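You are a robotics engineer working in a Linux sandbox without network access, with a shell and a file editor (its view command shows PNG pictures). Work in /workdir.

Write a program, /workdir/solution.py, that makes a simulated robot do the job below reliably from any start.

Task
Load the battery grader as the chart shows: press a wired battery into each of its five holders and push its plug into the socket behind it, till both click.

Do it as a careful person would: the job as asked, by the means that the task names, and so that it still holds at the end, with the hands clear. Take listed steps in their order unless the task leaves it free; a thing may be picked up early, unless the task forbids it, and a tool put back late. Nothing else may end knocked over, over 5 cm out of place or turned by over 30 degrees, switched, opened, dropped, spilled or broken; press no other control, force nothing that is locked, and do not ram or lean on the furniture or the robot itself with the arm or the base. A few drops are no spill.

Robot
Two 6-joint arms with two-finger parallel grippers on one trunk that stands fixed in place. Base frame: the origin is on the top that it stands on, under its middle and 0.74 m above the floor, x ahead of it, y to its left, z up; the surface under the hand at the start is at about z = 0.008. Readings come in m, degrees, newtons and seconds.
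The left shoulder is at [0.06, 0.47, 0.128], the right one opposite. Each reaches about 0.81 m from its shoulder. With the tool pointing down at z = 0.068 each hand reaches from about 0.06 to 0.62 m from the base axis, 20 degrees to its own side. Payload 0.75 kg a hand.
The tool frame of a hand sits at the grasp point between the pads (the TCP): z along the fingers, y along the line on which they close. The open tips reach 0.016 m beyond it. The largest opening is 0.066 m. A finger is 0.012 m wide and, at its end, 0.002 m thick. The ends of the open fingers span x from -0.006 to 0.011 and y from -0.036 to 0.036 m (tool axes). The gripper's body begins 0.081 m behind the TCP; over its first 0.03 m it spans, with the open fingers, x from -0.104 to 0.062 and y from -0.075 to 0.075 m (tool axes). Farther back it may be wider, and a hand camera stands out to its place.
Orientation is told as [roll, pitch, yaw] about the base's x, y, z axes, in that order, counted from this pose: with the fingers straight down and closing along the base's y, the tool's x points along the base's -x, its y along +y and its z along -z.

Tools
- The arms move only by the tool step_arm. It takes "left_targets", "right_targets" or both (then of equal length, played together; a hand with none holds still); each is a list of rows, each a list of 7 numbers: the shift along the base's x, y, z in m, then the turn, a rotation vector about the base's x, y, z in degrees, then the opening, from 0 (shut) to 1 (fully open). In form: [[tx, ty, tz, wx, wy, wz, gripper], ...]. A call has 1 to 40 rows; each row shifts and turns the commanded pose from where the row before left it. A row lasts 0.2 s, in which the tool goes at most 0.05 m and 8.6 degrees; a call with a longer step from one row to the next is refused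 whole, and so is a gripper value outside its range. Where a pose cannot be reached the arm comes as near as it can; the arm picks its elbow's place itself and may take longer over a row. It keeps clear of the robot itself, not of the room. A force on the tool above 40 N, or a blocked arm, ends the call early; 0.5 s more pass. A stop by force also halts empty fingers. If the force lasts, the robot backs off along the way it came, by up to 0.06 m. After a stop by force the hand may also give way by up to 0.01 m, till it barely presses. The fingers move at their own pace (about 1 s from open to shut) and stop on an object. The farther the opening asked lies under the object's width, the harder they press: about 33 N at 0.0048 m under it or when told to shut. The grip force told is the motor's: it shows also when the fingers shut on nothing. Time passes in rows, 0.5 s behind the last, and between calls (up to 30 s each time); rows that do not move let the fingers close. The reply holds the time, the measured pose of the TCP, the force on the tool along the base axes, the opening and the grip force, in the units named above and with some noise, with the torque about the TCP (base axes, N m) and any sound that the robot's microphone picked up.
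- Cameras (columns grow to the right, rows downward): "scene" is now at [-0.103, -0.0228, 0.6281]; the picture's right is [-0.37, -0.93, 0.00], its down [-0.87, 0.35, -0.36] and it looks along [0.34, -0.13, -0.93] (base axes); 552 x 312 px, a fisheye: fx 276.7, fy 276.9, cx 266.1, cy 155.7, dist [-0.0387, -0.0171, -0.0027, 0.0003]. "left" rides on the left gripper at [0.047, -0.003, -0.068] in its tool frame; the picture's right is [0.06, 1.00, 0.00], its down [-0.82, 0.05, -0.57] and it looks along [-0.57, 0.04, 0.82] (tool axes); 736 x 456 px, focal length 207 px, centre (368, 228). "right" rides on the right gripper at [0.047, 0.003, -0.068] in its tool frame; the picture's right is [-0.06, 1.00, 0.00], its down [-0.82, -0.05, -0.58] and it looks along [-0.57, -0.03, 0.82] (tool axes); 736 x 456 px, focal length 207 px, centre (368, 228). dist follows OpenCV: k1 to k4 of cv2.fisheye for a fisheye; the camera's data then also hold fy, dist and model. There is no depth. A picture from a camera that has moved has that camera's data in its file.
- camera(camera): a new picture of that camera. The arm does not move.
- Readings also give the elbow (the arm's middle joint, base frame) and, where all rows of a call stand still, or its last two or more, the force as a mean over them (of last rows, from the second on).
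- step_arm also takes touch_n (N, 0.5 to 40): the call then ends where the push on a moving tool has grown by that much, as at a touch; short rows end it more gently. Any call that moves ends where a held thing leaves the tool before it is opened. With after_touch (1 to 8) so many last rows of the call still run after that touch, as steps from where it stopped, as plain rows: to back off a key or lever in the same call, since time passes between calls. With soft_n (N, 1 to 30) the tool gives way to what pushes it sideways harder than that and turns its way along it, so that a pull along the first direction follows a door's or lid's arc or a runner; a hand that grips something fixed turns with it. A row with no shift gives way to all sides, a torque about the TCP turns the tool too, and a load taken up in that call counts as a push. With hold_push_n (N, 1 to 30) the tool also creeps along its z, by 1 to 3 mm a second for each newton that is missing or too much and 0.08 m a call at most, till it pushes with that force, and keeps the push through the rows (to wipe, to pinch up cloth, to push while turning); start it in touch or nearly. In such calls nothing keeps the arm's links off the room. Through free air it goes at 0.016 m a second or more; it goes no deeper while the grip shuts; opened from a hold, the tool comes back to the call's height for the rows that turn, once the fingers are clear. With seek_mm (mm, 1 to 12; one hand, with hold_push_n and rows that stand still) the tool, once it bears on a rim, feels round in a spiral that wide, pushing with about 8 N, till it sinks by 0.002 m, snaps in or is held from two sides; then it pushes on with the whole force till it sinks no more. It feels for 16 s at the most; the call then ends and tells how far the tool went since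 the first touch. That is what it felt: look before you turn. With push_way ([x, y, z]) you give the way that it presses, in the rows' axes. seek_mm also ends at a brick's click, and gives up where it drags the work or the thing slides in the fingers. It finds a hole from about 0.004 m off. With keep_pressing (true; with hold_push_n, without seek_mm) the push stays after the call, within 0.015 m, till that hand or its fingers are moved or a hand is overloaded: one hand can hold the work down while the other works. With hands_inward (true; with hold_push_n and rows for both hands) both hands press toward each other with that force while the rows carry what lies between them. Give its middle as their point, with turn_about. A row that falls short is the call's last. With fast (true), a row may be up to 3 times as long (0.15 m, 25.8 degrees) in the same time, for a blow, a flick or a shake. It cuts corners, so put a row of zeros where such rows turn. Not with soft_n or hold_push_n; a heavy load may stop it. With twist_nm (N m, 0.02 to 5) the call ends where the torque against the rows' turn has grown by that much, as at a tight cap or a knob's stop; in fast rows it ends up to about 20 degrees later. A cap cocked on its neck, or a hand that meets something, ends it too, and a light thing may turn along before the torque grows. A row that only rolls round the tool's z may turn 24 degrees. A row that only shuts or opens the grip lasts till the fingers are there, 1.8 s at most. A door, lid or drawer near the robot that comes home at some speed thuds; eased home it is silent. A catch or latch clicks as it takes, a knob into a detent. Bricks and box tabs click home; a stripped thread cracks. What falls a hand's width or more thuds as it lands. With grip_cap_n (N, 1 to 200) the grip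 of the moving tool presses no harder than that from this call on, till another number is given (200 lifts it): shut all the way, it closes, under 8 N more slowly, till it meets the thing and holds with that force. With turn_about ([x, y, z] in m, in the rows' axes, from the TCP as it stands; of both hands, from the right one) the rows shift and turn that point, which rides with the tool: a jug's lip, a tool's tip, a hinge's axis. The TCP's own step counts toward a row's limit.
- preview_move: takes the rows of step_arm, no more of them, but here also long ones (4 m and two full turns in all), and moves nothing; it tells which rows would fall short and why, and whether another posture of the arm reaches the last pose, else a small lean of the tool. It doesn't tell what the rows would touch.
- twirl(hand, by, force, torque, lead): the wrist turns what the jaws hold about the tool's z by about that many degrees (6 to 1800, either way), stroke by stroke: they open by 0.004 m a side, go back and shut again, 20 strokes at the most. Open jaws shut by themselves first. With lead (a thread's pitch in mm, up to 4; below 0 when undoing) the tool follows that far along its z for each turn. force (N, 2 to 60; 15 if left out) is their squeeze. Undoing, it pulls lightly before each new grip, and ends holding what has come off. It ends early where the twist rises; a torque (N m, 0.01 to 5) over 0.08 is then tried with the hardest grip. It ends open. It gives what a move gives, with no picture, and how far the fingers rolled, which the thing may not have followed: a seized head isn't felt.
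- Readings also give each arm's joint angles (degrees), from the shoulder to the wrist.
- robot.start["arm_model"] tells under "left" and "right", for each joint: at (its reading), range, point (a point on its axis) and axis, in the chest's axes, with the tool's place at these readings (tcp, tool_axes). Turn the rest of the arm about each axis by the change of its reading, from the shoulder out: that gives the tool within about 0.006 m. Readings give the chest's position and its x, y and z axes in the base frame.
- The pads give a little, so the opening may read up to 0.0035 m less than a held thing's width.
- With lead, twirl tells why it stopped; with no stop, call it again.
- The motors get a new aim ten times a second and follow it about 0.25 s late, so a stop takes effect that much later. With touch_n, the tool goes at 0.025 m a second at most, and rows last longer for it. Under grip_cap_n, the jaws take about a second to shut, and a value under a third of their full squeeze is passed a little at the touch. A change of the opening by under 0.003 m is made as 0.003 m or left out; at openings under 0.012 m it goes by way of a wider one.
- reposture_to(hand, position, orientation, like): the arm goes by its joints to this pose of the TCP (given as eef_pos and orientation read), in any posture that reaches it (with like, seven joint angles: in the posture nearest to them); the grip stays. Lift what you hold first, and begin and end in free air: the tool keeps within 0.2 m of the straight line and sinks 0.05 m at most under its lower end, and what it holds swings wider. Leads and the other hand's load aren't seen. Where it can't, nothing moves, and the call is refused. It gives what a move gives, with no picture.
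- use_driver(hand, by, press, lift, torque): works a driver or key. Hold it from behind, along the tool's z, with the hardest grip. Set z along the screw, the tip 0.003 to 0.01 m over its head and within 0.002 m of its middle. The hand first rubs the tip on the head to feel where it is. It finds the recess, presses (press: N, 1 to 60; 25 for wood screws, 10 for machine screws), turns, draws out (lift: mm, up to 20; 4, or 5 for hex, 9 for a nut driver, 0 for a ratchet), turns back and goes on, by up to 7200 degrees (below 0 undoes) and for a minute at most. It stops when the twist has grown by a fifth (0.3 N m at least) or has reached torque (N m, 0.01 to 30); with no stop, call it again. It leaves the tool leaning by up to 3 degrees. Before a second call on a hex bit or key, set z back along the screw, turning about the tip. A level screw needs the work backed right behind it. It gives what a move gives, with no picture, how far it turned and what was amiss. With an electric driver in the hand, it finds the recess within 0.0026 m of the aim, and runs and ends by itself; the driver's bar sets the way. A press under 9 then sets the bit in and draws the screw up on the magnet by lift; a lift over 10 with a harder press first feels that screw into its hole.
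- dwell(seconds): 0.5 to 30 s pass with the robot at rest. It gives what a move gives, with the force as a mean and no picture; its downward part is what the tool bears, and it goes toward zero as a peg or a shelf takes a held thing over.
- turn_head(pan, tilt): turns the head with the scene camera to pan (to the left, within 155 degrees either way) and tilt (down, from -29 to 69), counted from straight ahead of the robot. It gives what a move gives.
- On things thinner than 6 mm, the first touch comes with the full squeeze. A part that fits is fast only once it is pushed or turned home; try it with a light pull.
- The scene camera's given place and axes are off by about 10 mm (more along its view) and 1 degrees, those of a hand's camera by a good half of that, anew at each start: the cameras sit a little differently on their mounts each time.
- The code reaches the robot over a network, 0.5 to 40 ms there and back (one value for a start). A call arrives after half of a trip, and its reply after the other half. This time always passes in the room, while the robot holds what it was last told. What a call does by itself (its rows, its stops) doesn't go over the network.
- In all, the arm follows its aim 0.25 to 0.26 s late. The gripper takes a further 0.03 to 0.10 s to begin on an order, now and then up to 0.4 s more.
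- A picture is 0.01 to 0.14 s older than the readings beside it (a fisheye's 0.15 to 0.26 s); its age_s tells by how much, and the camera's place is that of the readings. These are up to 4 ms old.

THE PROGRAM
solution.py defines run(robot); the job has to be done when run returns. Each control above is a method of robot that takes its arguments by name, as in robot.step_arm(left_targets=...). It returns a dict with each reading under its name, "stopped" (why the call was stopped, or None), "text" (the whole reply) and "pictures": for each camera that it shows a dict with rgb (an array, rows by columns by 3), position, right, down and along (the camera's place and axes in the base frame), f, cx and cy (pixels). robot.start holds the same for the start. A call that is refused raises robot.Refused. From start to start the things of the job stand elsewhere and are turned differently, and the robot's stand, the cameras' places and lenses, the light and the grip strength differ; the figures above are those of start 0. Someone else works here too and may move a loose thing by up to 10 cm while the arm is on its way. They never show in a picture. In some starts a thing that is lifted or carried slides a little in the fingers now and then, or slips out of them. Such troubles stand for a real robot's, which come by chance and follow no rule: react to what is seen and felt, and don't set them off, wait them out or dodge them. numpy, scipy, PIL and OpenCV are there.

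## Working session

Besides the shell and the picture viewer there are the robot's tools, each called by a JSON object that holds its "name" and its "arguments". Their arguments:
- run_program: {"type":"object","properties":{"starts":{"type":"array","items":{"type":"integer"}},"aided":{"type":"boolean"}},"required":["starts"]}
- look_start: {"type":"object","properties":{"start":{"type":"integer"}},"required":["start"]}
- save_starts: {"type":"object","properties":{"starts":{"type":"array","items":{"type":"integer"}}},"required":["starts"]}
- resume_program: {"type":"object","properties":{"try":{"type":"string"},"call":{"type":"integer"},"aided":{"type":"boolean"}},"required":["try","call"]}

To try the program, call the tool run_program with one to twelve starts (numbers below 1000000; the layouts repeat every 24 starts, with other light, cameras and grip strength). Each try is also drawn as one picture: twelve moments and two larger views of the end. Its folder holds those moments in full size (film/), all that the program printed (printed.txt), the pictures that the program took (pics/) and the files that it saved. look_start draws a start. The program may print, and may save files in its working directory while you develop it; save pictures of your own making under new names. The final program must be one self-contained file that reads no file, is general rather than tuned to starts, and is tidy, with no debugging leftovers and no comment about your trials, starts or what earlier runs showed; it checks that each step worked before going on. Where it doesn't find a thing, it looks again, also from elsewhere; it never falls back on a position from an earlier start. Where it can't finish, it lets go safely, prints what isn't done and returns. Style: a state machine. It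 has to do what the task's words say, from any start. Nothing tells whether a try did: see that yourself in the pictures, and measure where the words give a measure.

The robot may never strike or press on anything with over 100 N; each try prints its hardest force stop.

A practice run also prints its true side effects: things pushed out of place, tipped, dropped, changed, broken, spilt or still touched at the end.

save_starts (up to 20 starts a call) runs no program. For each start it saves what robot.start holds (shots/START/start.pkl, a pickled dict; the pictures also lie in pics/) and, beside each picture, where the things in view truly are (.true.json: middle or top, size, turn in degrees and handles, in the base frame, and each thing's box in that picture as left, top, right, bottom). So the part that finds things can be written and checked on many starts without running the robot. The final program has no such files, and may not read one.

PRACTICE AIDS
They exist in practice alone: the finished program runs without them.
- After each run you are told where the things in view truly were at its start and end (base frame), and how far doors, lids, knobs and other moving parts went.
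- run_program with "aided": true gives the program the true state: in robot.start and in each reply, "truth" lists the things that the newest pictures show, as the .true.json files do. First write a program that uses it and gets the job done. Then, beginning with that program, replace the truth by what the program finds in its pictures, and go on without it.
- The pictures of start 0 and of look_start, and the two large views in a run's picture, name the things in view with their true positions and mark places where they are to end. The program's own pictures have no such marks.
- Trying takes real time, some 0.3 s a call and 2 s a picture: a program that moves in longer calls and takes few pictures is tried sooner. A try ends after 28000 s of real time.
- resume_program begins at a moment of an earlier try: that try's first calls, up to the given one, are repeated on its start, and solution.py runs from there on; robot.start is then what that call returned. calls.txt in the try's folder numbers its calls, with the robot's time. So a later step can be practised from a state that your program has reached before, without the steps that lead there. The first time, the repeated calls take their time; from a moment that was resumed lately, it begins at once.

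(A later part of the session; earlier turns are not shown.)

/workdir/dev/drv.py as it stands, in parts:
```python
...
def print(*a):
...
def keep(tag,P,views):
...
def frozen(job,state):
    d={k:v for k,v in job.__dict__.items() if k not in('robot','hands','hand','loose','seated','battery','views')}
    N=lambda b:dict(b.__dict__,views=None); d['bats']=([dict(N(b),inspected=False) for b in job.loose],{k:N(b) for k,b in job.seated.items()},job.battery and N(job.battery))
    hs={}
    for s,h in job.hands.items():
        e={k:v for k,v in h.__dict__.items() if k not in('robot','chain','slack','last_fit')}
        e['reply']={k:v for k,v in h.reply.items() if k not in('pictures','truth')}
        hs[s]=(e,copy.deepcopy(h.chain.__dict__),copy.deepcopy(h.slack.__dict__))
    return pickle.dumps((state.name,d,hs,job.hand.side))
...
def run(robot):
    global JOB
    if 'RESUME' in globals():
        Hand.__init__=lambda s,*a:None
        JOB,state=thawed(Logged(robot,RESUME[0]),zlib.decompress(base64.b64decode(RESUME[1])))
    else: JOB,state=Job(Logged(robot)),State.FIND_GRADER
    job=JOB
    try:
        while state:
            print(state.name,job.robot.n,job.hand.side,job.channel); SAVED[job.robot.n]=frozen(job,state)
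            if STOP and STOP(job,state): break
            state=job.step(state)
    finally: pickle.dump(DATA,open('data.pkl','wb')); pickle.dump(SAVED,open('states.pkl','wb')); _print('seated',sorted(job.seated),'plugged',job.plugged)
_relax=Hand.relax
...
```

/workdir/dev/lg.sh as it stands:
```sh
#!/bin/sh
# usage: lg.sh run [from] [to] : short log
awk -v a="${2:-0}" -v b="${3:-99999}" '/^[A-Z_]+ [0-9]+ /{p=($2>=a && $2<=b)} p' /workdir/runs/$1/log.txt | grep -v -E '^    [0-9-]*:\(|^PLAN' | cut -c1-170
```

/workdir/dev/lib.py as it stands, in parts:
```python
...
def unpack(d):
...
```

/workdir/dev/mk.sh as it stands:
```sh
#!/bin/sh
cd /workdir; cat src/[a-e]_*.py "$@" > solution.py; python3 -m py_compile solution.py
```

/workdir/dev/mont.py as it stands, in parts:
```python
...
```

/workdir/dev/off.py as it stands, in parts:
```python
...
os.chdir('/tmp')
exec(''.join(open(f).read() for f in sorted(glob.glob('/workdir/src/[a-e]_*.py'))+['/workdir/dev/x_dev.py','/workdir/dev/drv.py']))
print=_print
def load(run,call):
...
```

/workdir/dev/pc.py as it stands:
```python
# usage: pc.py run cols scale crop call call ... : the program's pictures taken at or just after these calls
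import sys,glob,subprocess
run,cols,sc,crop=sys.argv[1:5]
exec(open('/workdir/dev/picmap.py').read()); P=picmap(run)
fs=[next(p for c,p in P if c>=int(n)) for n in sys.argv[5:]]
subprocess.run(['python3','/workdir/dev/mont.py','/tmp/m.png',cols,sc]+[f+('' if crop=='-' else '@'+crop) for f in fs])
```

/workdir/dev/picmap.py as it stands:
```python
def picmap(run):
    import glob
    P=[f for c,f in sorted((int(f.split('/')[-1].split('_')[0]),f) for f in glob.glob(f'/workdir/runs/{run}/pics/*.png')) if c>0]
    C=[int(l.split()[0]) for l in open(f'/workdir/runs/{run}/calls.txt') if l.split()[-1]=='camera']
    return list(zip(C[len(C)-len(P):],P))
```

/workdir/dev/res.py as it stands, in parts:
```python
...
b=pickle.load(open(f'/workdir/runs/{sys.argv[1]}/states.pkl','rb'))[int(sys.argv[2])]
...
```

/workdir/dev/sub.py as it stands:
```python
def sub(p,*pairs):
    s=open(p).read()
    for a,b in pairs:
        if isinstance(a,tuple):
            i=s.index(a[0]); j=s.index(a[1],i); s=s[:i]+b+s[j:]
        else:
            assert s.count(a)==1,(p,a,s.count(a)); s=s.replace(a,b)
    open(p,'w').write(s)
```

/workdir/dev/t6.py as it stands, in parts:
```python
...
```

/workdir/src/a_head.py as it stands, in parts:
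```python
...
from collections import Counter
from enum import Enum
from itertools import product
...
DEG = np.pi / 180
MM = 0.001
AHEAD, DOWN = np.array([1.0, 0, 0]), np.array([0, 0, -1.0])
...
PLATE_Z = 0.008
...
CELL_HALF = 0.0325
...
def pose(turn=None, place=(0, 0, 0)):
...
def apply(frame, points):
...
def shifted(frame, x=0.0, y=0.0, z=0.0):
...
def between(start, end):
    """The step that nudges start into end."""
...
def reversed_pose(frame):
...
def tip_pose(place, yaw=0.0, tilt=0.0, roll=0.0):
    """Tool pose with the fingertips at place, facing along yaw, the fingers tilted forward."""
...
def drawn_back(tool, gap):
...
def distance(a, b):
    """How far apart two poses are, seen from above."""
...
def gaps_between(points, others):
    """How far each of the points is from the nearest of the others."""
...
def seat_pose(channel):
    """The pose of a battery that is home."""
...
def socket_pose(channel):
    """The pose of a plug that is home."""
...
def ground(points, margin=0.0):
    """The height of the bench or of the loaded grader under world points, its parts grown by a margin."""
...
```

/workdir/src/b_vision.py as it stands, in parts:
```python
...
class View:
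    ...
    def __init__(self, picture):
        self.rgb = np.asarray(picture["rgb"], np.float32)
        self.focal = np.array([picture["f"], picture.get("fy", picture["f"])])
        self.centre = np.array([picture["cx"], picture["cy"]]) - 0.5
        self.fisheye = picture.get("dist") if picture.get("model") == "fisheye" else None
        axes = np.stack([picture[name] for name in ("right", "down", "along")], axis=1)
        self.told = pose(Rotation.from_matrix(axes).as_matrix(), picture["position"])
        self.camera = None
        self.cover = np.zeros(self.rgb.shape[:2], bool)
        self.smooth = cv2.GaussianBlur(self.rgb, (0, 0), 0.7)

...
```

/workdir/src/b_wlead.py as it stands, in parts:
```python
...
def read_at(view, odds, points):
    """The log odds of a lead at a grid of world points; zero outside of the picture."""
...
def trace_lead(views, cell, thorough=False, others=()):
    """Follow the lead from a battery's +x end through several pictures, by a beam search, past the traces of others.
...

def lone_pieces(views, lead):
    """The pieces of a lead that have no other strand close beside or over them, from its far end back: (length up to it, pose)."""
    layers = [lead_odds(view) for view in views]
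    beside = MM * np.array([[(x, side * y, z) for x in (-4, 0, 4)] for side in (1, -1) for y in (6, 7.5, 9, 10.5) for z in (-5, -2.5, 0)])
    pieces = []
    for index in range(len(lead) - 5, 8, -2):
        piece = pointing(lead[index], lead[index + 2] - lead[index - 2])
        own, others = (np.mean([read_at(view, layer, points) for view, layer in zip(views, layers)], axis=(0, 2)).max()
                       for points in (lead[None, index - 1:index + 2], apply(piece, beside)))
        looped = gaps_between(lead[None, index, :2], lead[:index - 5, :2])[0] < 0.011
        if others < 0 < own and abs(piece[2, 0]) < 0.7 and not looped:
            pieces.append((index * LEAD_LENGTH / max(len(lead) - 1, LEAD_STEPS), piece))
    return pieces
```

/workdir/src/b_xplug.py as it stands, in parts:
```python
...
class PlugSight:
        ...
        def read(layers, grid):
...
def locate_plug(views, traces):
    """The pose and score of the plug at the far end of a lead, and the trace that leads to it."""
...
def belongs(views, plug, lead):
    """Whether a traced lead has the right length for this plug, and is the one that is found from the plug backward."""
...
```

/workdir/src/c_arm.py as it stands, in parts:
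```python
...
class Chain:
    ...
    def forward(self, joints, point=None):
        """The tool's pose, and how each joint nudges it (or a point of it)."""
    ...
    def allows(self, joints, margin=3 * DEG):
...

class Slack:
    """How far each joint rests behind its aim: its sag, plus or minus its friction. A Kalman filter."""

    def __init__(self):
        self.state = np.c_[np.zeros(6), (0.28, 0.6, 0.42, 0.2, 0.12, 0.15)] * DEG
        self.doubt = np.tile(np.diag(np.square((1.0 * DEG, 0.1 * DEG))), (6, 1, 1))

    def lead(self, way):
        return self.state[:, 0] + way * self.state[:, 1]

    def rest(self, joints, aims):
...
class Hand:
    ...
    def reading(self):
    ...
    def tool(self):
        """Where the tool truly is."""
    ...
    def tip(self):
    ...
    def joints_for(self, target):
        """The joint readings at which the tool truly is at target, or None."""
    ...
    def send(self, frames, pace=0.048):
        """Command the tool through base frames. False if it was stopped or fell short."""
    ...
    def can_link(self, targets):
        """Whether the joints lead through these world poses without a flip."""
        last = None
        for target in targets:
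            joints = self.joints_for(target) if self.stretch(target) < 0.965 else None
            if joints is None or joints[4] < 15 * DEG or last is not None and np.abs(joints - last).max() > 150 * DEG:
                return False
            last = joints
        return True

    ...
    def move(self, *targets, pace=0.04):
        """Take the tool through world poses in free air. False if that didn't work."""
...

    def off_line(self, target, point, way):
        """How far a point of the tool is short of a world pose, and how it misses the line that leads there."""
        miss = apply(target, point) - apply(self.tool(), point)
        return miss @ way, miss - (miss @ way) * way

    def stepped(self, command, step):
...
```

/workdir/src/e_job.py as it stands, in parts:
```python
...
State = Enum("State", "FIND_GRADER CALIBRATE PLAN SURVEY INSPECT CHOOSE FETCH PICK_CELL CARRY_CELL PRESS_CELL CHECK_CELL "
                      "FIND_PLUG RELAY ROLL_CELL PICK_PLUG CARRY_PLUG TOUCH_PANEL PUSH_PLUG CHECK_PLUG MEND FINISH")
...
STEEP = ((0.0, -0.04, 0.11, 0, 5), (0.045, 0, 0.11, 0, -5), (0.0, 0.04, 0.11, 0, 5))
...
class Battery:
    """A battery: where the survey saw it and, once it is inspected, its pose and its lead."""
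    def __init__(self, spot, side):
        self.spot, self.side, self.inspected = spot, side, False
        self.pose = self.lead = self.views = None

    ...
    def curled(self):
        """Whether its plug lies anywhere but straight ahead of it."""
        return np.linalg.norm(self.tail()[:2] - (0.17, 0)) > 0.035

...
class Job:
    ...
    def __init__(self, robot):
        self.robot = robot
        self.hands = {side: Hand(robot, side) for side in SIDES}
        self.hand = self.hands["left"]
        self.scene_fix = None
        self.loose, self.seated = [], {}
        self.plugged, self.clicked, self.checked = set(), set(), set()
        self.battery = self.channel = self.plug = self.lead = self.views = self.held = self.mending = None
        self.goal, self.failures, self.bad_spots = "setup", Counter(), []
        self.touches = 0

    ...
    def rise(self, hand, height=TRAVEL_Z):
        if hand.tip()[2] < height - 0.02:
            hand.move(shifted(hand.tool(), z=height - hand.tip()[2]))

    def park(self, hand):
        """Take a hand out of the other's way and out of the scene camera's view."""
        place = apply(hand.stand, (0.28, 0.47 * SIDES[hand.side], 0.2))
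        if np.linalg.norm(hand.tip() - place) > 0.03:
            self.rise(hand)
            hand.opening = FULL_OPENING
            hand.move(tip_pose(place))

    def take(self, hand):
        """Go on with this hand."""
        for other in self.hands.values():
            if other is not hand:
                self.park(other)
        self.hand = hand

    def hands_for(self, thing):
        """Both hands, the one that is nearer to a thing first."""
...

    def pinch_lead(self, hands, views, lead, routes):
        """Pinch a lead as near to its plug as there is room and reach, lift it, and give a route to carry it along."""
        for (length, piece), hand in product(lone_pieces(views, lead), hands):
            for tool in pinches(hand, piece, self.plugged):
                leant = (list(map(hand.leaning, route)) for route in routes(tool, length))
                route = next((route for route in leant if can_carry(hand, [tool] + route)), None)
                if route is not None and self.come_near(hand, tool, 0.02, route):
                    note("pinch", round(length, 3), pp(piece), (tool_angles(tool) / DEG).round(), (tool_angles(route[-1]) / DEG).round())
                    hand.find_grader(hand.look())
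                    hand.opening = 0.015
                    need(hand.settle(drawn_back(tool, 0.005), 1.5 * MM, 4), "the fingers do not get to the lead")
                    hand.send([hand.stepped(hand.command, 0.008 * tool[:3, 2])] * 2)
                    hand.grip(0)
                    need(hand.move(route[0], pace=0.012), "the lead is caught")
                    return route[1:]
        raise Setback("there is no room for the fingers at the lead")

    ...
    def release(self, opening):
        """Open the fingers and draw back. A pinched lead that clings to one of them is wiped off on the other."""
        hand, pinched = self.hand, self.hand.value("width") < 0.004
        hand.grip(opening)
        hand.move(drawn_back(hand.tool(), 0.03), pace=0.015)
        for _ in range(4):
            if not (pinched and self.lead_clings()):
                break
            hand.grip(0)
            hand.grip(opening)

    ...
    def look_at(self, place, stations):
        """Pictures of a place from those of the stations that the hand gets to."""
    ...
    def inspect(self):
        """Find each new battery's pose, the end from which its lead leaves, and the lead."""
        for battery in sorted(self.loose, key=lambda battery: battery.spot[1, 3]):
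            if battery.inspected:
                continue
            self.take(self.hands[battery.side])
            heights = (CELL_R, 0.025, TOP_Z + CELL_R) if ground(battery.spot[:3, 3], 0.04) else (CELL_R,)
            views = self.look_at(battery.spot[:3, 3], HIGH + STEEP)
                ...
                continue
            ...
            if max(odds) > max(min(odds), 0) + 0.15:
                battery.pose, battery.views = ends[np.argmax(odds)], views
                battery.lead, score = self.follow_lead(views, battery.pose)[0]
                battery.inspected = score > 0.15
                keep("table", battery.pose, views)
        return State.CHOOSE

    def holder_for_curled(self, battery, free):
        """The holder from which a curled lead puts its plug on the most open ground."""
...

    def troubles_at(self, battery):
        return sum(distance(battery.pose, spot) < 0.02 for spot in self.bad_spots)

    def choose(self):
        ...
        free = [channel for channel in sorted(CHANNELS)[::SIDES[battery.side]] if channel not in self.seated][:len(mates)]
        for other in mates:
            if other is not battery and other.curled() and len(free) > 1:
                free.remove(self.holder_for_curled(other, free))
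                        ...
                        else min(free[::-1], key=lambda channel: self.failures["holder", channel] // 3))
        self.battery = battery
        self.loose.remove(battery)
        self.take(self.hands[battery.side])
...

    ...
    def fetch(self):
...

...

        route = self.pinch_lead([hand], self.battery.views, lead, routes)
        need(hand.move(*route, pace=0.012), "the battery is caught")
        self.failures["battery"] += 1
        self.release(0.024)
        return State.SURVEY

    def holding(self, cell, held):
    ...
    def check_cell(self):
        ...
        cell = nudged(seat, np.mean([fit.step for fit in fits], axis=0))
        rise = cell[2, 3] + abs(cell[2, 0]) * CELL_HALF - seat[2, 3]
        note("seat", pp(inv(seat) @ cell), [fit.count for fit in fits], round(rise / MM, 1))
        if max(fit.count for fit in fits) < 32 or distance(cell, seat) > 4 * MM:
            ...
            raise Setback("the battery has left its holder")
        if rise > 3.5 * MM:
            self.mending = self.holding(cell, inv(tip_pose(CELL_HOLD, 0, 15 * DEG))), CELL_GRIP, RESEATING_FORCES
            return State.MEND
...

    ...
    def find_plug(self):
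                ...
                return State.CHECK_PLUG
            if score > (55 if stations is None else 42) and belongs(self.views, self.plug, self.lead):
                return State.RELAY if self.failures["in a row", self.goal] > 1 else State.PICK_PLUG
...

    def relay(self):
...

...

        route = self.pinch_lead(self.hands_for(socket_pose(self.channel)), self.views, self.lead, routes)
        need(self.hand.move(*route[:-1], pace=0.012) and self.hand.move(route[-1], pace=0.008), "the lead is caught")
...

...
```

```bash
cd /workdir; cat > /tmp/ed.py <<'E'
exec(open('/workdir/dev/sub.py').read())
sub('/workdir/src/b_vision.py',
('self.rgb = np.asarray(picture["rgb"], np.float32)','self.rgb = np.asarray(picture["rgb"])'),
('cv2.GaussianBlur(self.rgb, (0, 0), 0.7)','cv2.GaussianBlur(self.rgb.astype(np.float32), (0, 0), 0.7)'))
sub('/workdir/src/c_arm.py',
('''

class Slack:''','''
    def is_supple(self, joints):
        """Whether the wrist has room to turn the tool some way about every axis."""
        return joints[4] > 15 * DEG and self.allows(joints, np.array([0, 0, 0, 12, 0, 12]) * DEG / np.sin(joints[4]))


class Slack:'''),
('joints is None or joints[4] < 15 * DEG or last','joints is None or not self.chain.is_supple(joints) or last'),
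('''    def off_line(self''','''    def withdraw(self, step, pace=0.04):
        """Shift the tool by a world step, or as nearly so as the arm can."""
        target = shifted(self.tool(), *step)
        if self.is_twisted() or not self.can_link([self.tool(), target]):
            self.send([self.stepped(self.command, step)], pace)
        else:
            self.move(target, pace=pace)

    def is_twisted(self):
        """Whether the wrist has flipped or a joint is at its end."""
        return self.joints()[4] < 0 or not self.chain.allows(self.joints())

    def untwist(self, target):
        """Go by the joints to a world pose, in the arm's usual posture."""
        joints = self.joints_for(target)
        frame, like = self.chain.forward(joints)[0], np.zeros(7)
        like[self.chain.used] = joints / DEG
        orientation = Rotation.from_matrix(frame[:3, :3] * (-1, 1, -1)).as_euler("xyz", degrees=True)
        self.reply = self.robot.reposture_to(hand=self.side, position=frame[:3, 3].tolist(), orientation=orientation.tolist(),
                                             like=like.tolist())
        self.command = frame

    def off_line(self'''))
sub('/workdir/src/e_job.py',
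('''            hand.move(shifted(hand.tool(), z=height - hand.tip()[2]))
''','''            hand.withdraw((hand.tip()[2] - height) * DOWN)
'''),
('''            hand.move(tip_pose(place))
''','''            if hand.is_twisted() or not hand.move(tip_pose(place)):
                with suppress(self.robot.Refused):
                    hand.untwist(tip_pose(place))
'''),
('''            if other is not hand:
''','''            if other is not hand or other.is_twisted():
'''),
('hand.move(drawn_back(hand.tool(), 0.03), pace=0.015)','hand.withdraw(-0.03 * hand.tool()[:3, 2], pace=0.015)'),
('self.pose = self.lead = self.views = None','self.pose = self.lead = self.pieces = None'),
('def pinch_lead(self, hands, views, lead, routes):','def pinch_lead(self, hands, pieces, routes):'),
('"""Pinch a lead as near to its plug as there is room and reach, lift it','"""Pinch the first piece of a lead at which there is room and reach, lift it'),
('product(lone_pieces(views, lead), hands)','product(pieces, hands)'),
('battery.pose, battery.views = ends[np.argmax(odds)], views','battery.pose = ends[np.argmax(odds)]'),
('battery.inspected = score > 0.15','battery.pieces, battery.inspected = lone_pieces(views, battery.lead), score > 0.15'),
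('self.pinch_lead([hand], self.battery.views, lead, routes)','self.pinch_lead([hand], self.battery.pieces, routes)'),
('self.views, self.lead, routes)','lone_pieces(self.views, self.lead), routes)'))
sub('/workdir/src/a_head.py',('from enum import','from contextlib import suppress\nfrom enum import'))
sub('/workdir/dev/drv.py',("N=lambda b:dict(b.__dict__,views=None); d['bats']=([dict(N(b),inspected=False) for b in job.loose]","N=lambda b:dict(b.__dict__); d['bats']=([N(b) for b in job.loose]"),
("'plugged',job.plugged)","'plugged',job.plugged,'MB',__import__('resource').getrusage(0).ru_maxrss//1024)"))
E
python3 /tmp/ed.py; cat > /tmp/h2.py <<'E'
exec(open('/workdir/dev/off.py').read())
import resource
M=lambda t:print(t,resource.getrusage(0).ru_maxrss//1024)
M('start')
D=[d for d in pickle.load(open('/workdir/runs/076_start88/data.pkl','rb')) if d[0]=='plug' and len(d[2])>5]; M('data')
V=[unpack(d) for d in D[0][2]]; M('views %d'%len(V))
t=trace_lead(V,seat_pose(0)); M('trace'); t=trace_lead(V,seat_pose(0),True); M('thorough')
locate_plug(V,t); M('plug')
E
python3 /tmp/h2.py; python3 dev/res.py 076_start88 605; cat > /tmp/e1.py <<'E'
def STOP(job,state):
    h=job.hands['left']; _print(state,job.robot.n,(h.joints()/DEG).round(),h.tip().round(3),h.reply['stopped'],(between(h.reading(),h.command)).round(3))
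    if state==State.FIND_PLUG:
        job.take(h); _print(len(job.look_at((0,0.13,0.02),STEEP)),h.tip().round(3)); return True
E
dev/mk.sh dev/x_dev.py dev/drv.py /tmp/res.py /tmp/e1.py
```

```text
start 86
data 94
views 6 136
trace 168
thorough 227
plug 262
```

{"name": "resume_program", "arguments": {"try": "076_start88", "call": 605}}

```text
start 88: the program ran to its end; ended at 914 s after 18 calls; force stops 0; side effects: none; picture: runs/077_start88/film.png
truly, at the start (base frame, m): red battery lead middle [0.248, 0.295, 0.003]; wired battery middle [0.153, 0.265, 0.009], turned -76.0 degrees; white lead plug middle [0.327, 0.308, 0.004], turned -76.0 degrees; red battery lead middle [0.454, 0.193, 0.003]; wired battery middle [0.372, 0.251, 0.009], turned -120.0 degrees; white lead plug middle [0.527, 0.161, 0.004], turned -120.0 degrees; red battery lead middle [0.283, 0.21, 0.006]; wired battery middle [0.235, 0.209, 0.009], turned 10.0 degrees; white lead plug middle [0.35, 0.161, 0.004], turned -116.0 degrees; red battery lead middle [0.331, -0.328, 0.003]; wired battery middle [0.231, -0.318, 0.009], turned -91.0 degrees; white lead plug middle [0.411, -0.32, 0.004], turned -91.0 degrees; red battery lead middle [0.332, -0.438, 0.003]; wired battery middle [0.232, -0.445, 0.009], turned -91.0 degrees; white lead plug middle [0.412, -0.449, 0.004], turned -91.0 degrees; loading chart middle [0.653, -0.1, 0.133], turned -90.0 degrees
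truly, at the end (base frame, m): red battery lead middle [0.423, -0.004, 0.041]; wired battery middle [0.329, -0.014, 0.021], turned -90.0 degrees; white lead plug middle [0.49, -0.006, 0.083], turned -85.0 degrees; red battery lead middle [0.424, -0.09, 0.043]; wired battery middle [0.33, -0.08, 0.021], turned -90.0 degrees; red battery lead middle [0.411, 0.054, 0.037]; wired battery middle [0.331, 0.052, 0.021], turned 90.0 degrees; white lead plug middle [0.454, 0.01, 0.071], turned 8.0 degrees; red battery lead middle [0.423, -0.159, 0.041]; wired battery middle [0.33, -0.146, 0.021], turned -90.0 degrees; white lead plug middle [0.491, -0.158, 0.083], turned -97.0 degrees; red battery lead middle [0.424, -0.202, 0.041]; wired battery middle [0.331, -0.212, 0.021], turned -90.0 degrees; white lead plug middle [0.491, -0.211, 0.083], turned -89.0 degrees; loading chart middle [0.653, -0.1, 0.133], turned -90.0 degrees
State.CHECK_CELL 605 [  47.   11.  106. -175.   44.  175.] [0.148 0.131 0.334] None [0. 0. 0. 0. 0. 0.]
State.FIND_PLUG 612 [  1. -25. 117.  -1.  87.   3.] [-0.047  0.55   0.196] None [-0.007 -0.011 -0.002 -0.002  0.001  0.003]
3 [-0.004  0.172  0.115]
seated [0, 1, 2, 3, 4] plugged set() MB 106
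```

```bash
cd /workdir; python3 - <<'E'
exec(open('/workdir/dev/sub.py').read())
sub('/workdir/src/e_job.py',('if np.linalg.norm(hand.tip() - place) > 0.03:','if np.linalg.norm(hand.tip() - place) > 0.03 or hand.is_twisted():'))
E
dev/lg.sh 076_start85 360 1500 | awk '/^[A-Z_]+ [0-9]+ /{p=($4<=1); if($1=="CHECK_CELL")p=0} p' | grep -v -E "held plug|touch|TOUCH_P|CARRY_P|lead [0-9]|clings|belongs T" | cut -c1-110
```

```text
FIND_PLUG 373 left 0
    plug 3 [100.5  29.3  23. ] [-74.3  28.5   8.2] 92
PICK_PLUG 382 left 0
    pregrasp [101.1  28.8  21.8] [-75.2  21.2   7.5] 36
    pregrasp [102.   29.1  20.4] [-75.   23.    7.2] 23
PICK_PLUG: the fingers do not have it by its sides
    right tip [103.7  24.4  17.3] rot [  7.9 -15.4 -81.8] F [-0.7 -1.3 -0.6] w 0.0 g 18.6 n 397
FIND_PLUG 412 left 0
    plug 3 [101.9  34.7  21.1] [-62.6  26.5   5. ] 68
PICK_PLUG 421 left 0
    pregrasp [102.5  34.5  19.2] [-63.9  22.1   2.5] 16
    pregrasp [102.9  33.8  18.5] [-59.1  21.9   4.9] 30
    width 0.011 [28. 38.  0.] [ 6.5 -2.2 -4.2]
PUSH_PLUG 460 right 0
   [478] ['heard: snap', 'stopped in row 2 (right hand): the arm was blocked; the commanded pose is now the me
   [479] ['stopped in row 4 (right hand): the arm was blocked; the commanded pose is now the measured one']
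FIND_PLUG 488 right 1
    plug 3 [107.  131.   37.1] [12.6 28.6  1.6] 49
    plug 6 [101.2 131.7  34.9] [ 1.1 12.7 -2.7] 54
    belongs False 128
    plug 9 [102.9 138.9  10.9] [29.6  2.  -2.8] 70
PICK_PLUG 516 right 1
RELAY 516 right 1
    pinch 0.076 [ 77.1 103.7  50.9] [56.8 35.4  0. ] [57.  9.  1.] [-0. 20.  0.]
FIND_PLUG 541 right 1
    plug 3 [104.9 131.2  36.3] [ 8.6 21.7  6.3] 53
    plug 6 [103.7 131.4  37.4] [ 2.2 27.6 -1.8] 46
PICK_PLUG 560 right 1
    pregrasp [105.  131.6  37.6] [ 1.7 36.2  0.8] 25
    pregrasp [104.7 131.7  37.7] [ 1.2 37.1  1. ] 20
PICK_PLUG: the fingers do not get around it
    left tip [104.2 128.6  32.3] rot [0.5 7.3 0.2] F [-11.    4.4   7. ] w 0.0216 g 0.0 n 577
FIND_PLUG 587 right 1
    plug 3 [104.9 130.9  36.3] [ 9.5 20.8  5.7] 50
    plug 6 [103.7 131.4  36.5] [ 4.3 25.5 -2.7] 47
    belongs False 130
    plug 9 [102.6 137.2  12.2] [33.8  2.1  4. ] 54
PICK_PLUG 616 right 1
RELAY 616 right 1
    pinch 0.12 [ 88.3 123.4  17.6] [59.9 38.1  0. ] [ 60.   5. -25.] [-0. 22. -2.]
   [627] ['heard: pop']
FIND_PLUG 650 right 1
    plug 3 [123.1  57.   68.5] [-45.3 -20.7   2.6] 96
    belongs False 142
    plug 6 [122.6  57.2  68.3] [-45.2 -20.9  -3.3] 190
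    belongs False 143
    plug 9 [122.7  57.3  68.4] [-45.8 -21.5  -0.3] 192
    belongs False 142
RELAY 679 right 1
    pinch 0.124 [109.3  66.   69.1] [-32.   16.6   0. ] [-32. -15.   6.] [-0. 20.  0.]
FIND_PLUG 702 right 1
    plug 3 [136.6  78.3  64.7] [  4.7 -11.1 -18.6] 123
PICK_PLUG 712 right 1
    pregrasp [136.3  78.4  64.9] [ -0.4  -0.9 -14.9] 27
    pregrasp [137.2  77.7  64.4] [  5.2 -12.  -19.9] 45
    pregrasp [136.5  77.9  64.2] [  4.6  -6.9 -17. ] 17
    width 0.011 [ 0. 30.  0.] [8.5 0.4 1.3]
PUSH_PLUG 782 left 1
   [799] ['heard: snap']
MEND 1019 left 0
CHECK_PLUG 1044 left 0
    gap 8.0 -31 [np.float64(8.0), np.float64(9.5)]
CHECK_PLUG: the plug is not seen in its socket
    left tip [142.8 153.3 110.8] rot [-5.1  1.6 -0.6] F [ 4.1 -4.4  0.7] w 0.0659 g 0.1 n 1050
FIND_PLUG 1060 left 0
    plug 3 [59.5 76.9 69.8] [175.3 -25.2 -57.1] -31
    plug 6 [56.5 77.8 77.6] [178.1 -29.1  22.7] -10
    plug 9 [55.1 73.8 72.8] [170.6 -25.6 -62.5] -11
RELAY 1087 left 0
    pinch 0.08 [82.1 73.4 15.3] [-34.9 -31.9  -0. ] [-35.  32.   0.] [-0. 20.  0.]
   [1096] ['heard: pop']
FIND_PLUG 1108 left 0
    plug 3 [122.8 129.6  63.8] [-52.9 -14.2  24.8] 112
PICK_PLUG 1117 left 0
ROLL_CELL 1117 left 0
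FIND_PLUG 1146 left 0
    plug 3 [123.8 132.1  62.5] [-57.5  -5.8  11.7] 127
PICK_PLUG 1155 left 0
    pregrasp [123.9 131.4  62.6] [-58.2   1.1  12.3] 35
    pregrasp [123.9 131.4  62.4] [-60.    1.6  10.5] 35
    width 0.0112 [ 0. 30.  0.] [10.   0.7 -0. ]
PUSH_PLUG 1188 left 0
   [1206] ['heard: snap']
CHECK_PLUG 1217 left 0
    gap 1.0 81 [np.float64(1.0), np.float64(1.0)]
MEND 1231 right 1
CHECK_PLUG 1258 left 0
    gap 0.5 86 [np.float64(1.0), np.float64(0.5)]
CHECK_PLUG 1272 right 1
    gap 3.0 -24 [np.float64(9.0), np.float64(2.5)]
CHECK_PLUG: the plug is not seen in its socket
    right tip [129.6  67.1 108.2] rot [12.  -3.4  1. ] F [0.1 1.  0.8] w 0.0659 g 0.1 n 1279
FIND_PLUG 1289 right 1
    plug 3 [104.9  77.7  25.9] [-83.6  -3.6  10.7] 56
PICK_PLUG 1299 right 1
    pregrasp [103.9  78.6  24.8] [-86.8   3.5  10. ] -5
PICK_PLUG: the plug is no longer where it was
    left tip [98.  78.6 37.2] rot [-13.7 -37.3 -68.5] F [-3.1  2.7 -0.2] w 0.0301 g 0.1 n 1305
FIND_PLUG 1316 right 1
    plug 3 [110.1  76.7  18.2] [-81.7  -6.7  40.9] 69
RELAY 1326 right 1
    pinch 0.128 [108.1  91.9  15.1] [-83.5  -2.9   0. ] [-84.   3.  25.] [-0. 20.  0.]
FIND_PLUG 1347 right 1
    plug 3 [144.9  82.1  64.5] [22.6 -0.1 -5.2] 104
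PICK_PLUG 1357 right 1
    pregrasp [145.7  82.3  63.6] [22.3  0.6 -4.6] 37
    pregrasp [144.9  81.8  63.7] [21.7  3.2 -6.4] 25
    width 0.0109 [ 0. 30.  0.] [8.9 3.  0.6]
PUSH_PLUG 1391 right 1
   [1407] ['heard: snap']
CHECK_PLUG 1419 left 0
    gap 1.0 74 [np.float64(1.5), np.float64(1.0)]
CHECK_PLUG 1433 right 1
    gap 2.0 63 [np.float64(2.0), np.float64(3.0)]
```

```bash
cd /workdir; grep -h "chose" runs/076_start85/log.txt runs/066_start61/log.txt | cut -c1-140; awk '/^[A-Z_]+ [0-9]+ /{p=($2>=1000 && ($1=="CHECK_CELL"||$1=="MEND"))} p' runs/076_start85/log.txt | cut -c1-220 | paste - - | cut -c1-250
```

```text
    chose [-125.4 -208.     5.9] [-9.   2.2 -0.1] [0.167 0.003 0.002] -> 3 [(2, 3)]
    chose [-52.3 390.9   6.4] [5.  0.6 0. ] [ 0.171  0.    -0.007] -> 2 [(1, 2)]
    chose [ -67.3 -393.7    8.5] [23.3 -1.5  0. ] [ 0.17  -0.002 -0.015] -> 4 [(0, 1)]
    chose [-21.  250.2   7.6] [-169.3   -0.1    0. ] [-0.034  0.019 -0.01 ] -> 1 [(0, 1)]
    chose [168.2 349.    6.8] [-9.5  2.3  0. ] [ 0.143  0.022 -0.004] -> 1 []
    chose [-19.9 248.4   8.7] [-165.    -1.2   -0. ] [-0.044 -0.057 -0.008] -> 0 []
    chose [  7.  245.3   8.1] [34.2 -1.4 -0.1] [ 0.132 -0.074 -0.005] -> 0 []
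    chose [-124.9 -208.     5. ] [-9.2  3.1 -0.1] [0.171 0.001 0.002] -> 3 [(0, 3)]
    chose [-51.2 390.7   5.2] [ 4.9  0.9 -0. ] [ 0.17   0.001 -0.005] -> 2 [(0, 2)]
    chose [ -67.4 -393.3    9.3] [22.9 -0.3  0. ] [ 0.17  -0.002 -0.012] -> 4 [(0, 1)]
    chose [-20.9 250.4   7.6] [-169.1   -0.2    0. ] [0.032 0.008 0.005] -> 1 [(0, 1)]
    chose [168.5 340.3   4.2] [-4.8  2.   0. ] [ 0.162  0.008 -0.001] -> 1 []
    chose [-19.1 247.    6.1] [-165.3   -1.6   -0. ] [-0.043 -0.055 -0.003] -> 0 []
    chose [  7.4 247.3   8.1] [33.5 -0.6 -0. ] [ 0.132 -0.073 -0.001] -> 0 []
CHECK_CELL 1011 right 2	    seat [-0.6 -0.1  7.8] [ 0.  -7.7 -0. ] [36, 18] 12.1
MEND 1019 left 0	    0:(-0.0 0.0 5.0|-1) 3:(-0.0 -0.1 5.0|2) 7:(0.5 0.2 3.2|4) 11:(0.7 0.5 1.9|8) 15:(0.3 0.0 -1.8|10) 19:(0.3 0.0 -2.5|12) 23:(0.2 0.0 -4.8|15) 27:(0.2 -0.1 -4.9|18)
CHECK_CELL 1037 left 0	    seat [-0.2 -0.1  0.6] [ 0.  -0.1 -0. ] [52, 52] 0.7
CHECK_CELL 1054 left 0	    seat [-0.2 -0.1  0.7] [-0.  -0.3  0. ] [54, 51] 0.9
CHECK_CELL 1101 left 0	    seat [-0.1 -0.1  0.6] [0.  0.1 0. ] [52, 55] 0.7
CHECK_CELL 1139 left 0	    seat [ 0.3 -0.1  0.3] [-0.   2.3 -0. ] [52, 50] 1.6
CHECK_CELL 1210 left 0	    seat [ 0.2 -0.1  0.2] [0.  1.5 0. ] [52, 48] 1.1
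CHECK_CELL 1223 left 0	    seat [-2.   0.   2.1] [-0.   6.4 -0. ] [6, 33] 5.8
MEND 1231 right 1	    0:(0.0 0.1 5.0|0) 3:(-0.0 0.5 4.0|5) 7:(0.3 0.3 1.9|5) 11:(0.0 0.5 0.9|9) 15:(-0.1 0.4 -0.9|14) 19:(-0.1 0.4 -1.0|17) 23:(-0.1 0.3 -0.9|22) 27:(-0.2 0.4 -0.8|27)
CHECK_CELL 1250 right 1	    seat [-0.1 -0.1  0.5] [0.  1.4 0. ] [51, 47] 1.2
CHECK_CELL 1264 left 0	    seat [-0.4  0.   1.9] [ 0.1 -1.6 -0. ] [53, 58] 2.9
CHECK_CELL 1283 right 1	    seat [-0.5  0.   2. ] [-0.  -1.5  0. ] [58, 58] 2.8
CHECK_CELL 1309 left 1	    seat [-0.5  0.   2. ] [ 0.1 -1.8 -0. ] [55, 58] 3.0
CHECK_CELL 1340 right 1	    seat [-0.4  0.   2. ] [ 0.  -1.7 -0. ] [58, 58] 3.0
CHECK_CELL 1411 right 1	    seat [-0.1 -0.1  0.6] [-0.   1.3 -0. ] [51, 48] 1.4
CHECK_CELL 1425 left 0	    seat [-0.3  0.   1.9] [ 0.1 -1.  -0. ] [52, 58] 2.5
CHECK_CELL 1440 right 1	    seat [-0.1  0.   0.5] [-0.   1.6 -0. ] [53, 52] 1.4
CHECK_CELL 1453 right 2	    seat [ 0.7 -0.   0.3] [-0.   1.8 -0. ] [51, 51] 1.3
CHECK_CELL 1467 right 3	    seat [-0.5 -0.   0.1] [-0.   1.5 -0. ] [53, 51] 0.9
```

```bash
cd /workdir; python3 dev/pc.py 076_start85 2 1.6 168,60,568,330 375 492 1428 1431
```

```text
(no output)
```

View /tmp/m.png

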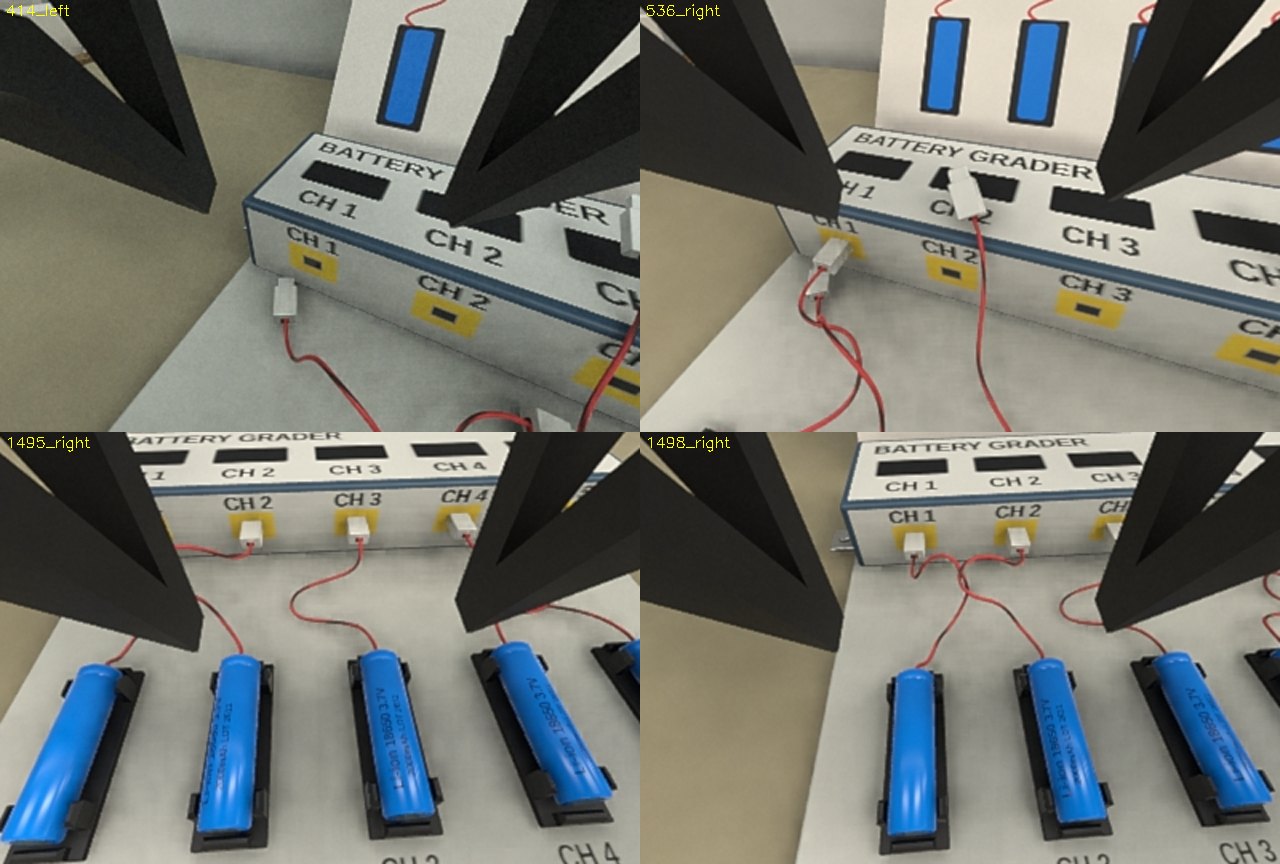

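```bash
cd /workdir; cat > /tmp/st.py <<'E'
import re,glob,numpy as np
out={}
for f in sorted(glob.glob('runs/05[3-9]_*/log.txt')+glob.glob('runs/066*/log.txt')+glob.glob('runs/076*/log.txt')):
    t=open(f).read(); n=int(f.split('start')[1].split('/')[0]); r=[]
    for m in re.finditer(r'chose \[(.*?)\] \[(.*?)\] \[(.*?)\] -> (\d).*\n(\w+)',t):
        tail=np.float64(m[3].split())
        if np.linalg.norm(tail[:2]-(0.17,0))>0.035 or m[5]=='FETCH':
            p=re.search(r'FIND_PLUG \d+ \w+ %s\n(?:    .*\n)*?    plug \d+ \[(.*?)\] \[(.*?)\]'%m[4],t)
            r.append('%s(%d,%d)%s>%s'%('L' if float(m[1].split()[1])>0 else 'R',*(tail[:2]*1000),'F' if m[5]=='FETCH' else '',m[4])+(' @%s'%np.r_[np.float64(p[1].split())-(0,66*(2-int(m[4])),0),float(p[2].split()[0])].round().astype(int).tolist() if p and m[5]!='FETCH' else ''))
    if r: out.setdefault(n%24,[]).append('%d: %s  R%d S%d'%(n,' '.join(r),len(re.findall(r'\nRELAY \d',t)),len(re.findall(r'\n[A-Z_]+: ',t))))
for k in sorted(out): print('L%d'%k,*out[k],sep='\n   ')
E
python3 /tmp/st.py
```

```text
L1
   25: R(-72,-22)F>4 R(145,75)>4 @[100, 112, 20, 62]  R0 S0
L2
   26: R(-41,-116)>4 @[8, -127, 4, -29]  R0 S0
L7
   31: R(-69,37)>4 @[-67, 45, 5, -177]  R0 S0
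   55: R(-70,38)>4 @[-66, 46, 6, -177]  R0 S0
   79: R(-69,37)>4 @[-66, 44, 4, -176]  R0 S0
L9
   9: L(34,-134)>0 @[46, -133, 16, -84]  R1 S0
   57: L(34,-137)>0 @[54, -133, 15, -82]  R1 S0
L10
   10: R(109,-1)>2 @[152, -2, 76, 1] R(126,35)>2 @[152, -2, 76, 1] L(-13,78)>3 @[169, 12, 71, 17]  R9 S12
L12
   36: R(-77,-21)F>4 R(93,105)>4 @[57, 105, 29, 103]  R9 S4
   60: R(-81,-22)F>4 R(136,57)>4 @[119, 95, 15, 108]  R2 S0
   84: R(-78,-20)F>4  R0 S0
L13
   37: L(102,68)>1 L(17,11)F>0 L(-41,-54)F>0 L(131,-71)>0 @[93, -107, 26, -91]  R0 S1
   61: L(32,8)F>1 L(-43,-55)F>0 L(132,-73)>0 @[98, -102, 27, -81]  R0 S2
   85: L(-34,19)F>1 L(-44,-57)F>0 L(132,-74)>0 @[100, -103, 23, -74]  R5 S5
L14
   38: L(117,18)>1 @[108, 40, 14, 57] L(120,-23)>0 @[104, -36, 15, -58]  R2 S2
L16
   16: L(-61,-96)>0 @[15, -106, 17, -24]  R8 S8
   64: L(-61,-97)>0  R0 S0
   88: L(-61,-97)>0 @[11, -106, 17, -26]  R2 S8
L17
   41: L(117,27)>0 @[100, 27, 15, 4]  R0 S0
L20
   20: R(123,113)>4 @[130, 93, 63, 22] L(102,59)>0 @[98, 61, 6, 40] R(153,70)>4 @[130, 93, 63, 22]  R8 S2
   68: R(121,111)>4 @[133, 89, 64, 18] L(101,59)>0 @[97, 61, 4, 39]  R0 S1
L21
   93: L(69,90)>0 @[140, 27, 78, 21]  R0 S0
L22
   46: R(84,-92)>4 @[82, -84, 4, -11]  R0 S0
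L23
   23: L(155,70)>0 @[160, 10, 69, 10]  R10 S6
   71: L(155,67)>0 @[162, 8, 68, 8]  R0 S0
```

```bash
cd /workdir; cat > /tmp/st.py <<'E'
import re,glob,numpy as np
R=[]
for f in sorted(glob.glob('runs/05[89]_*/log.txt')+glob.glob('runs/066*/log.txt')+glob.glob('runs/07*/log.txt')):
    for m in re.finditer(r'CHECK_CELL (\d+).*\n(?:   \[.*\n)*    seat \[(.*?)\] \[(.*?)\] \[(.*?)\] (.*)',open(f).read()):
        p,a=np.float64(m[2].split()),np.float64(m[3].split()); R.append((p[2],a[1],float(m[5])))
        if p[2]>1.15 and 'start85' not in f: print(f.split('/')[1],m[1],p[2],a[1],m[4],m[5],end=' | ')
R=np.array(R); print(len(R)); print(np.percentile(R,[1,10,50,90,95],axis=0).round(1).tolist())
E
python3 /tmp/st.py
```

```text
066_start48 382 1.5 1.0 54, 55 2.0 | 066_start48 591 1.2 1.1 51, 51 1.8 | 066_start48 712 1.5 1.4 54, 56 2.3 | 066_start60 667 1.4 1.2 53, 53 2.1 | 066_start60 755 1.2 1.5 52, 54 2.1 | 066_start60 852 1.2 1.4 53, 53 2.0 | 066_start61 635 3.2 3.9 49, 53 5.4 | 073_start61 619 1.5 3.9 52, 51 3.7 | 356
[[-0.3, -1.5, 0.2], [0.0, 0.7, 0.6], [0.3, 1.5, 1.2], [0.9, 2.4, 1.9], [1.0, 2.7, 2.1]]
```

```bash
cd /workdir; cat > /tmp/ed.py <<'E'
exec(open('/workdir/dev/sub.py').read())
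sub('/workdir/src/e_job.py',
('''        self.spot, self.side, self.inspected = spot, side, False
''','''        self.spot, self.side = spot, side
        self.inspected = self.towed = False
'''),
('''        """Whether its plug lies anywhere but straight ahead of it."""
        return np''','''        """Whether its plug lies anywhere but straight ahead of it, or did before it was towed."""
        return self.towed or np'''),
('''self.bad_spots = "setup", Counter(), []
''','''self.bad_spots, self.towed_to = "setup", Counter(), [], []
'''),
('''                keep("table"''','''                battery.towed = any(distance(cell, spot) < 0.05 for spot in self.towed_to)
                keep("table"'''),
(('''    def holder_for_curled''','''    def troubles_at'''),'''    def holders_for_curled(self, batteries, free):
        """The holders from which curled leads put their plugs on the most open ground and do not cross, for each such battery."""
        def cost(battery, channel):
            place = apply(seat_pose(channel), battery.tail())
            crowd = sum(ground(place, margin) > PLATE_Z for margin in (0.01, 0.02, 0.03, 0.04, 0.05))
            return crowd + 3 * self.failures["holder", channel]

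        curled = sorted(filter(Battery.curled, batteries), key=lambda battery: -battery.tail()[1])[:len(free)]
        holders = []
        for battery in curled:
            holders.append(min((channel for channel in free if channel not in holders), key=lambda channel: cost(battery, channel)))
        return dict(zip(curled, sorted(holders)))

'''),
(('''        for other in mates:
''','''        self.battery = battery
'''),'''        kept = self.holders_for_curled(mates, free)
        self.channel = kept.get(battery, min(free[::-1], key=lambda channel: (channel in kept.values(), self.failures["holder", channel] // 3)))
'''),
('''        self.failures["battery"] += 1
        self.release(0.024)
''','''        self.failures["battery"] += 1
        self.towed_to.append(pose(None, (x + 0.11, y, 0)))
        self.release(0.024)
'''),
('''        rise = cell[2, 3] + abs(cell[2, 0]) * CELL_HALF - seat[2, 3]
''','''        lift = cell[2, 3] - seat[2, 3]
        rise = lift + max(lift, abs(cell[2, 0]) * CELL_HALF)
'''),
('''        if rise > 3.5 * MM:
''','''        if rise > (3.4 + 0.5 * self.failures["seat", self.channel]) * MM:
            self.failures["seat", self.channel] += 1
'''),
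('''            if score > (55 if stations is None else 42) and belongs''','''            foreign = any(np.linalg.norm(between(socket_pose(other), self.plug)[3:]) < 0.012 for other in self.plugged)
            if score > (55 if stations is None else 42) and not foreign and belongs'''),
('''        route = self.pinch_lead(self.hands_for(socket_pose(self.channel)), lone_pieces(self.views, self.lead), routes)
''','''        fixed = [trace_lead(self.views, seat_pose(other))[0][0] for other in self.plugged]
        route = self.pinch_lead(self.hands_for(socket_pose(self.channel)), lone_pieces(self.views, self.lead, fixed), routes)
'''))
sub('/workdir/src/b_wlead.py',
('def lone_pieces(views, lead):','def lone_pieces(views, lead, others=()):'),
(('        own, others = (np.mean','            pieces.append'),'''        own, nearby = (np.mean([read_at(view, layer, points) for view, layer in zip(views, layers)], axis=(0, 2)).max()
                       for points in (lead[None, index - 1:index + 2], apply(piece, beside)))
        crossed = gaps_between(lead[None, index, :2], np.vstack([lead[:index - 5], *others])[:, :2])[0] < 0.011
        if nearby < 0 < own and abs(piece[2, 0]) < 0.7 and not crossed:
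'''))
E
python3 /tmp/ed.py; cat > /tmp/h2.py <<'E'
exec(open('/workdir/dev/off.py').read())
for run,n in (('076_start85',679),('076_start85',616)):
    job=load(run,n); D=[d for d in pickle.load(open(f'/workdir/runs/{run}/data.pkl','rb')) if d[0]=='plug' and d[2][0]['n']==n][-1]
    V=[unpack(d) for d in D[2]]; plug=D[1]
    back=trace_lead(V, reversed_pose(plug) @ pose(None, -CELL_HALF * AHEAD))[0][0]
    print((job.lead[::4]/MM).round().astype(int).tolist()); print((back[::4]/MM).round().astype(int).tolist())
    fixed=[trace_lead(V,seat_pose(0))[0][0]]
    print([round(l,3) for l,p in lone_pieces(V,job.lead)],[round(l,3) for l,p in lone_pieces(V,job.lead,fixed)])
E
python3 /tmp/h2.py
```

```text
[[32, 66, 23], [48, 67, 26], [57, 67, 38], [58, 71, 54], [60, 77, 68], [72, 79, 78], [88, 79, 79], [100, 73, 73], [113, 64, 68]]
[[121, 57, 71], [109, 66, 70], [97, 76, 75], [83, 79, 80], [68, 79, 75], [58, 75, 64], [57, 68, 49], [57, 67, 33], [45, 66, 23], [33, 67, 12]]
[0.124, 0.116, 0.108, 0.1, 0.092, 0.084, 0.076] []
[[32, 64, 17], [47, 67, 22], [60, 70, 31], [67, 78, 43], [71, 90, 52], [78, 103, 50], [83, 111, 37], [86, 118, 23], [92, 129, 13], [104, 138, 8]]
[[102, 137, 9], [91, 127, 14], [86, 117, 24], [82, 111, 39], [77, 103, 51], [70, 89, 53], [66, 77, 43], [60, 70, 30], [47, 67, 22], [33, 65, 14]]
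[0.128, 0.12, 0.08, 0.072, 0.064, 0.056] []
```

```bash
cd /workdir; cat > /tmp/h2.py <<'E'
exec(open('/workdir/dev/off.py').read())
S=lambda L:print('  ',(L[::5]/MM).round().astype(int).tolist())
for run,n in (('076_start85',679),('076_start85',616)):
    job=load(run,n); D=[d for d in pickle.load(open(f'/workdir/runs/{run}/data.pkl','rb')) if d[0]=='plug' and d[2][0]['n']==n][-1]
    V=[unpack(d) for d in D[2]]; plug=D[1]
    print([belongs(V[:k],plug,job.lead) for k in (3,6,9)])
    for k in (3,6): S(trace_lead(V[:k], reversed_pose(plug) @ pose(None, -CELL_HALF * AHEAD))[0][0])
    for f in (trace_lead(V,seat_pose(0))[0],trace_lead(V,seat_pose(0),True,[job.lead])[0],trace_lead(V,reversed_pose(socket_pose(0)) @ pose(None, -CELL_HALF * AHEAD),True,[job.lead])[0]):
        S(f[0]); print(round(f[1],2),[round(l,3) for l,p in lone_pieces(V,job.lead,[f[0]])])
E
python3 /tmp/h2.py; python3 dev/pc.py 076_start85 2 1.6 168,60,568,330 590 602 653 664
```

```text
[np.False_, np.False_, np.True_]
   [[121, 57, 71], [106, 70, 68], [89, 78, 64], [71, 87, 60], [55, 98, 59], [39, 110, 55], [29, 125, 49], [26, 138, 34], [26, 151, 19]]
   [[121, 57, 71], [106, 70, 68], [89, 79, 65], [71, 87, 60], [55, 98, 59], [40, 110, 55], [29, 125, 50], [27, 139, 35], [26, 151, 19]]
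   [[32, 132, 23], [32, 126, 42], [38, 112, 53], [53, 100, 58], [69, 88, 60], [86, 79, 64], [104, 74, 71], [123, 74, 77], [142, 74, 72]]
0.49 []
   [[32, 135, 23], [48, 128, 32], [58, 113, 41], [68, 98, 50], [77, 84, 60], [94, 76, 67], [113, 74, 74], [132, 74, 77]]
0.04 []
   [[108, 130, 37], [89, 124, 39], [74, 112, 45], [61, 99, 53], [67, 89, 62], [85, 80, 62], [102, 75, 69], [121, 74, 77], [140, 75, 74]]
0.08 []
[np.True_, np.True_, np.True_]
   [[102, 137, 9], [89, 124, 15], [84, 114, 31], [79, 105, 48], [70, 91, 58], [67, 78, 44], [58, 69, 29], [41, 65, 18]]
   [[103, 137, 11], [89, 124, 15], [84, 114, 31], [79, 104, 48], [69, 89, 56], [66, 76, 42], [56, 69, 27], [38, 65, 19]]
   [[32, 129, 17], [40, 111, 17], [51, 95, 23], [66, 86, 29], [81, 97, 35], [81, 116, 36], [92, 131, 35], [110, 134, 28]]
0.46 []
   [[32, 130, 18], [39, 112, 18], [50, 96, 23], [65, 86, 29], [81, 96, 34], [81, 115, 35], [92, 130, 36], [109, 134, 28]]
0.41 []
   [[108, 132, 35], [88, 129, 36], [80, 112, 35], [78, 93, 35], [61, 86, 28], [47, 99, 24], [36, 116, 20], [35, 133, 11]]
0.48 []
```

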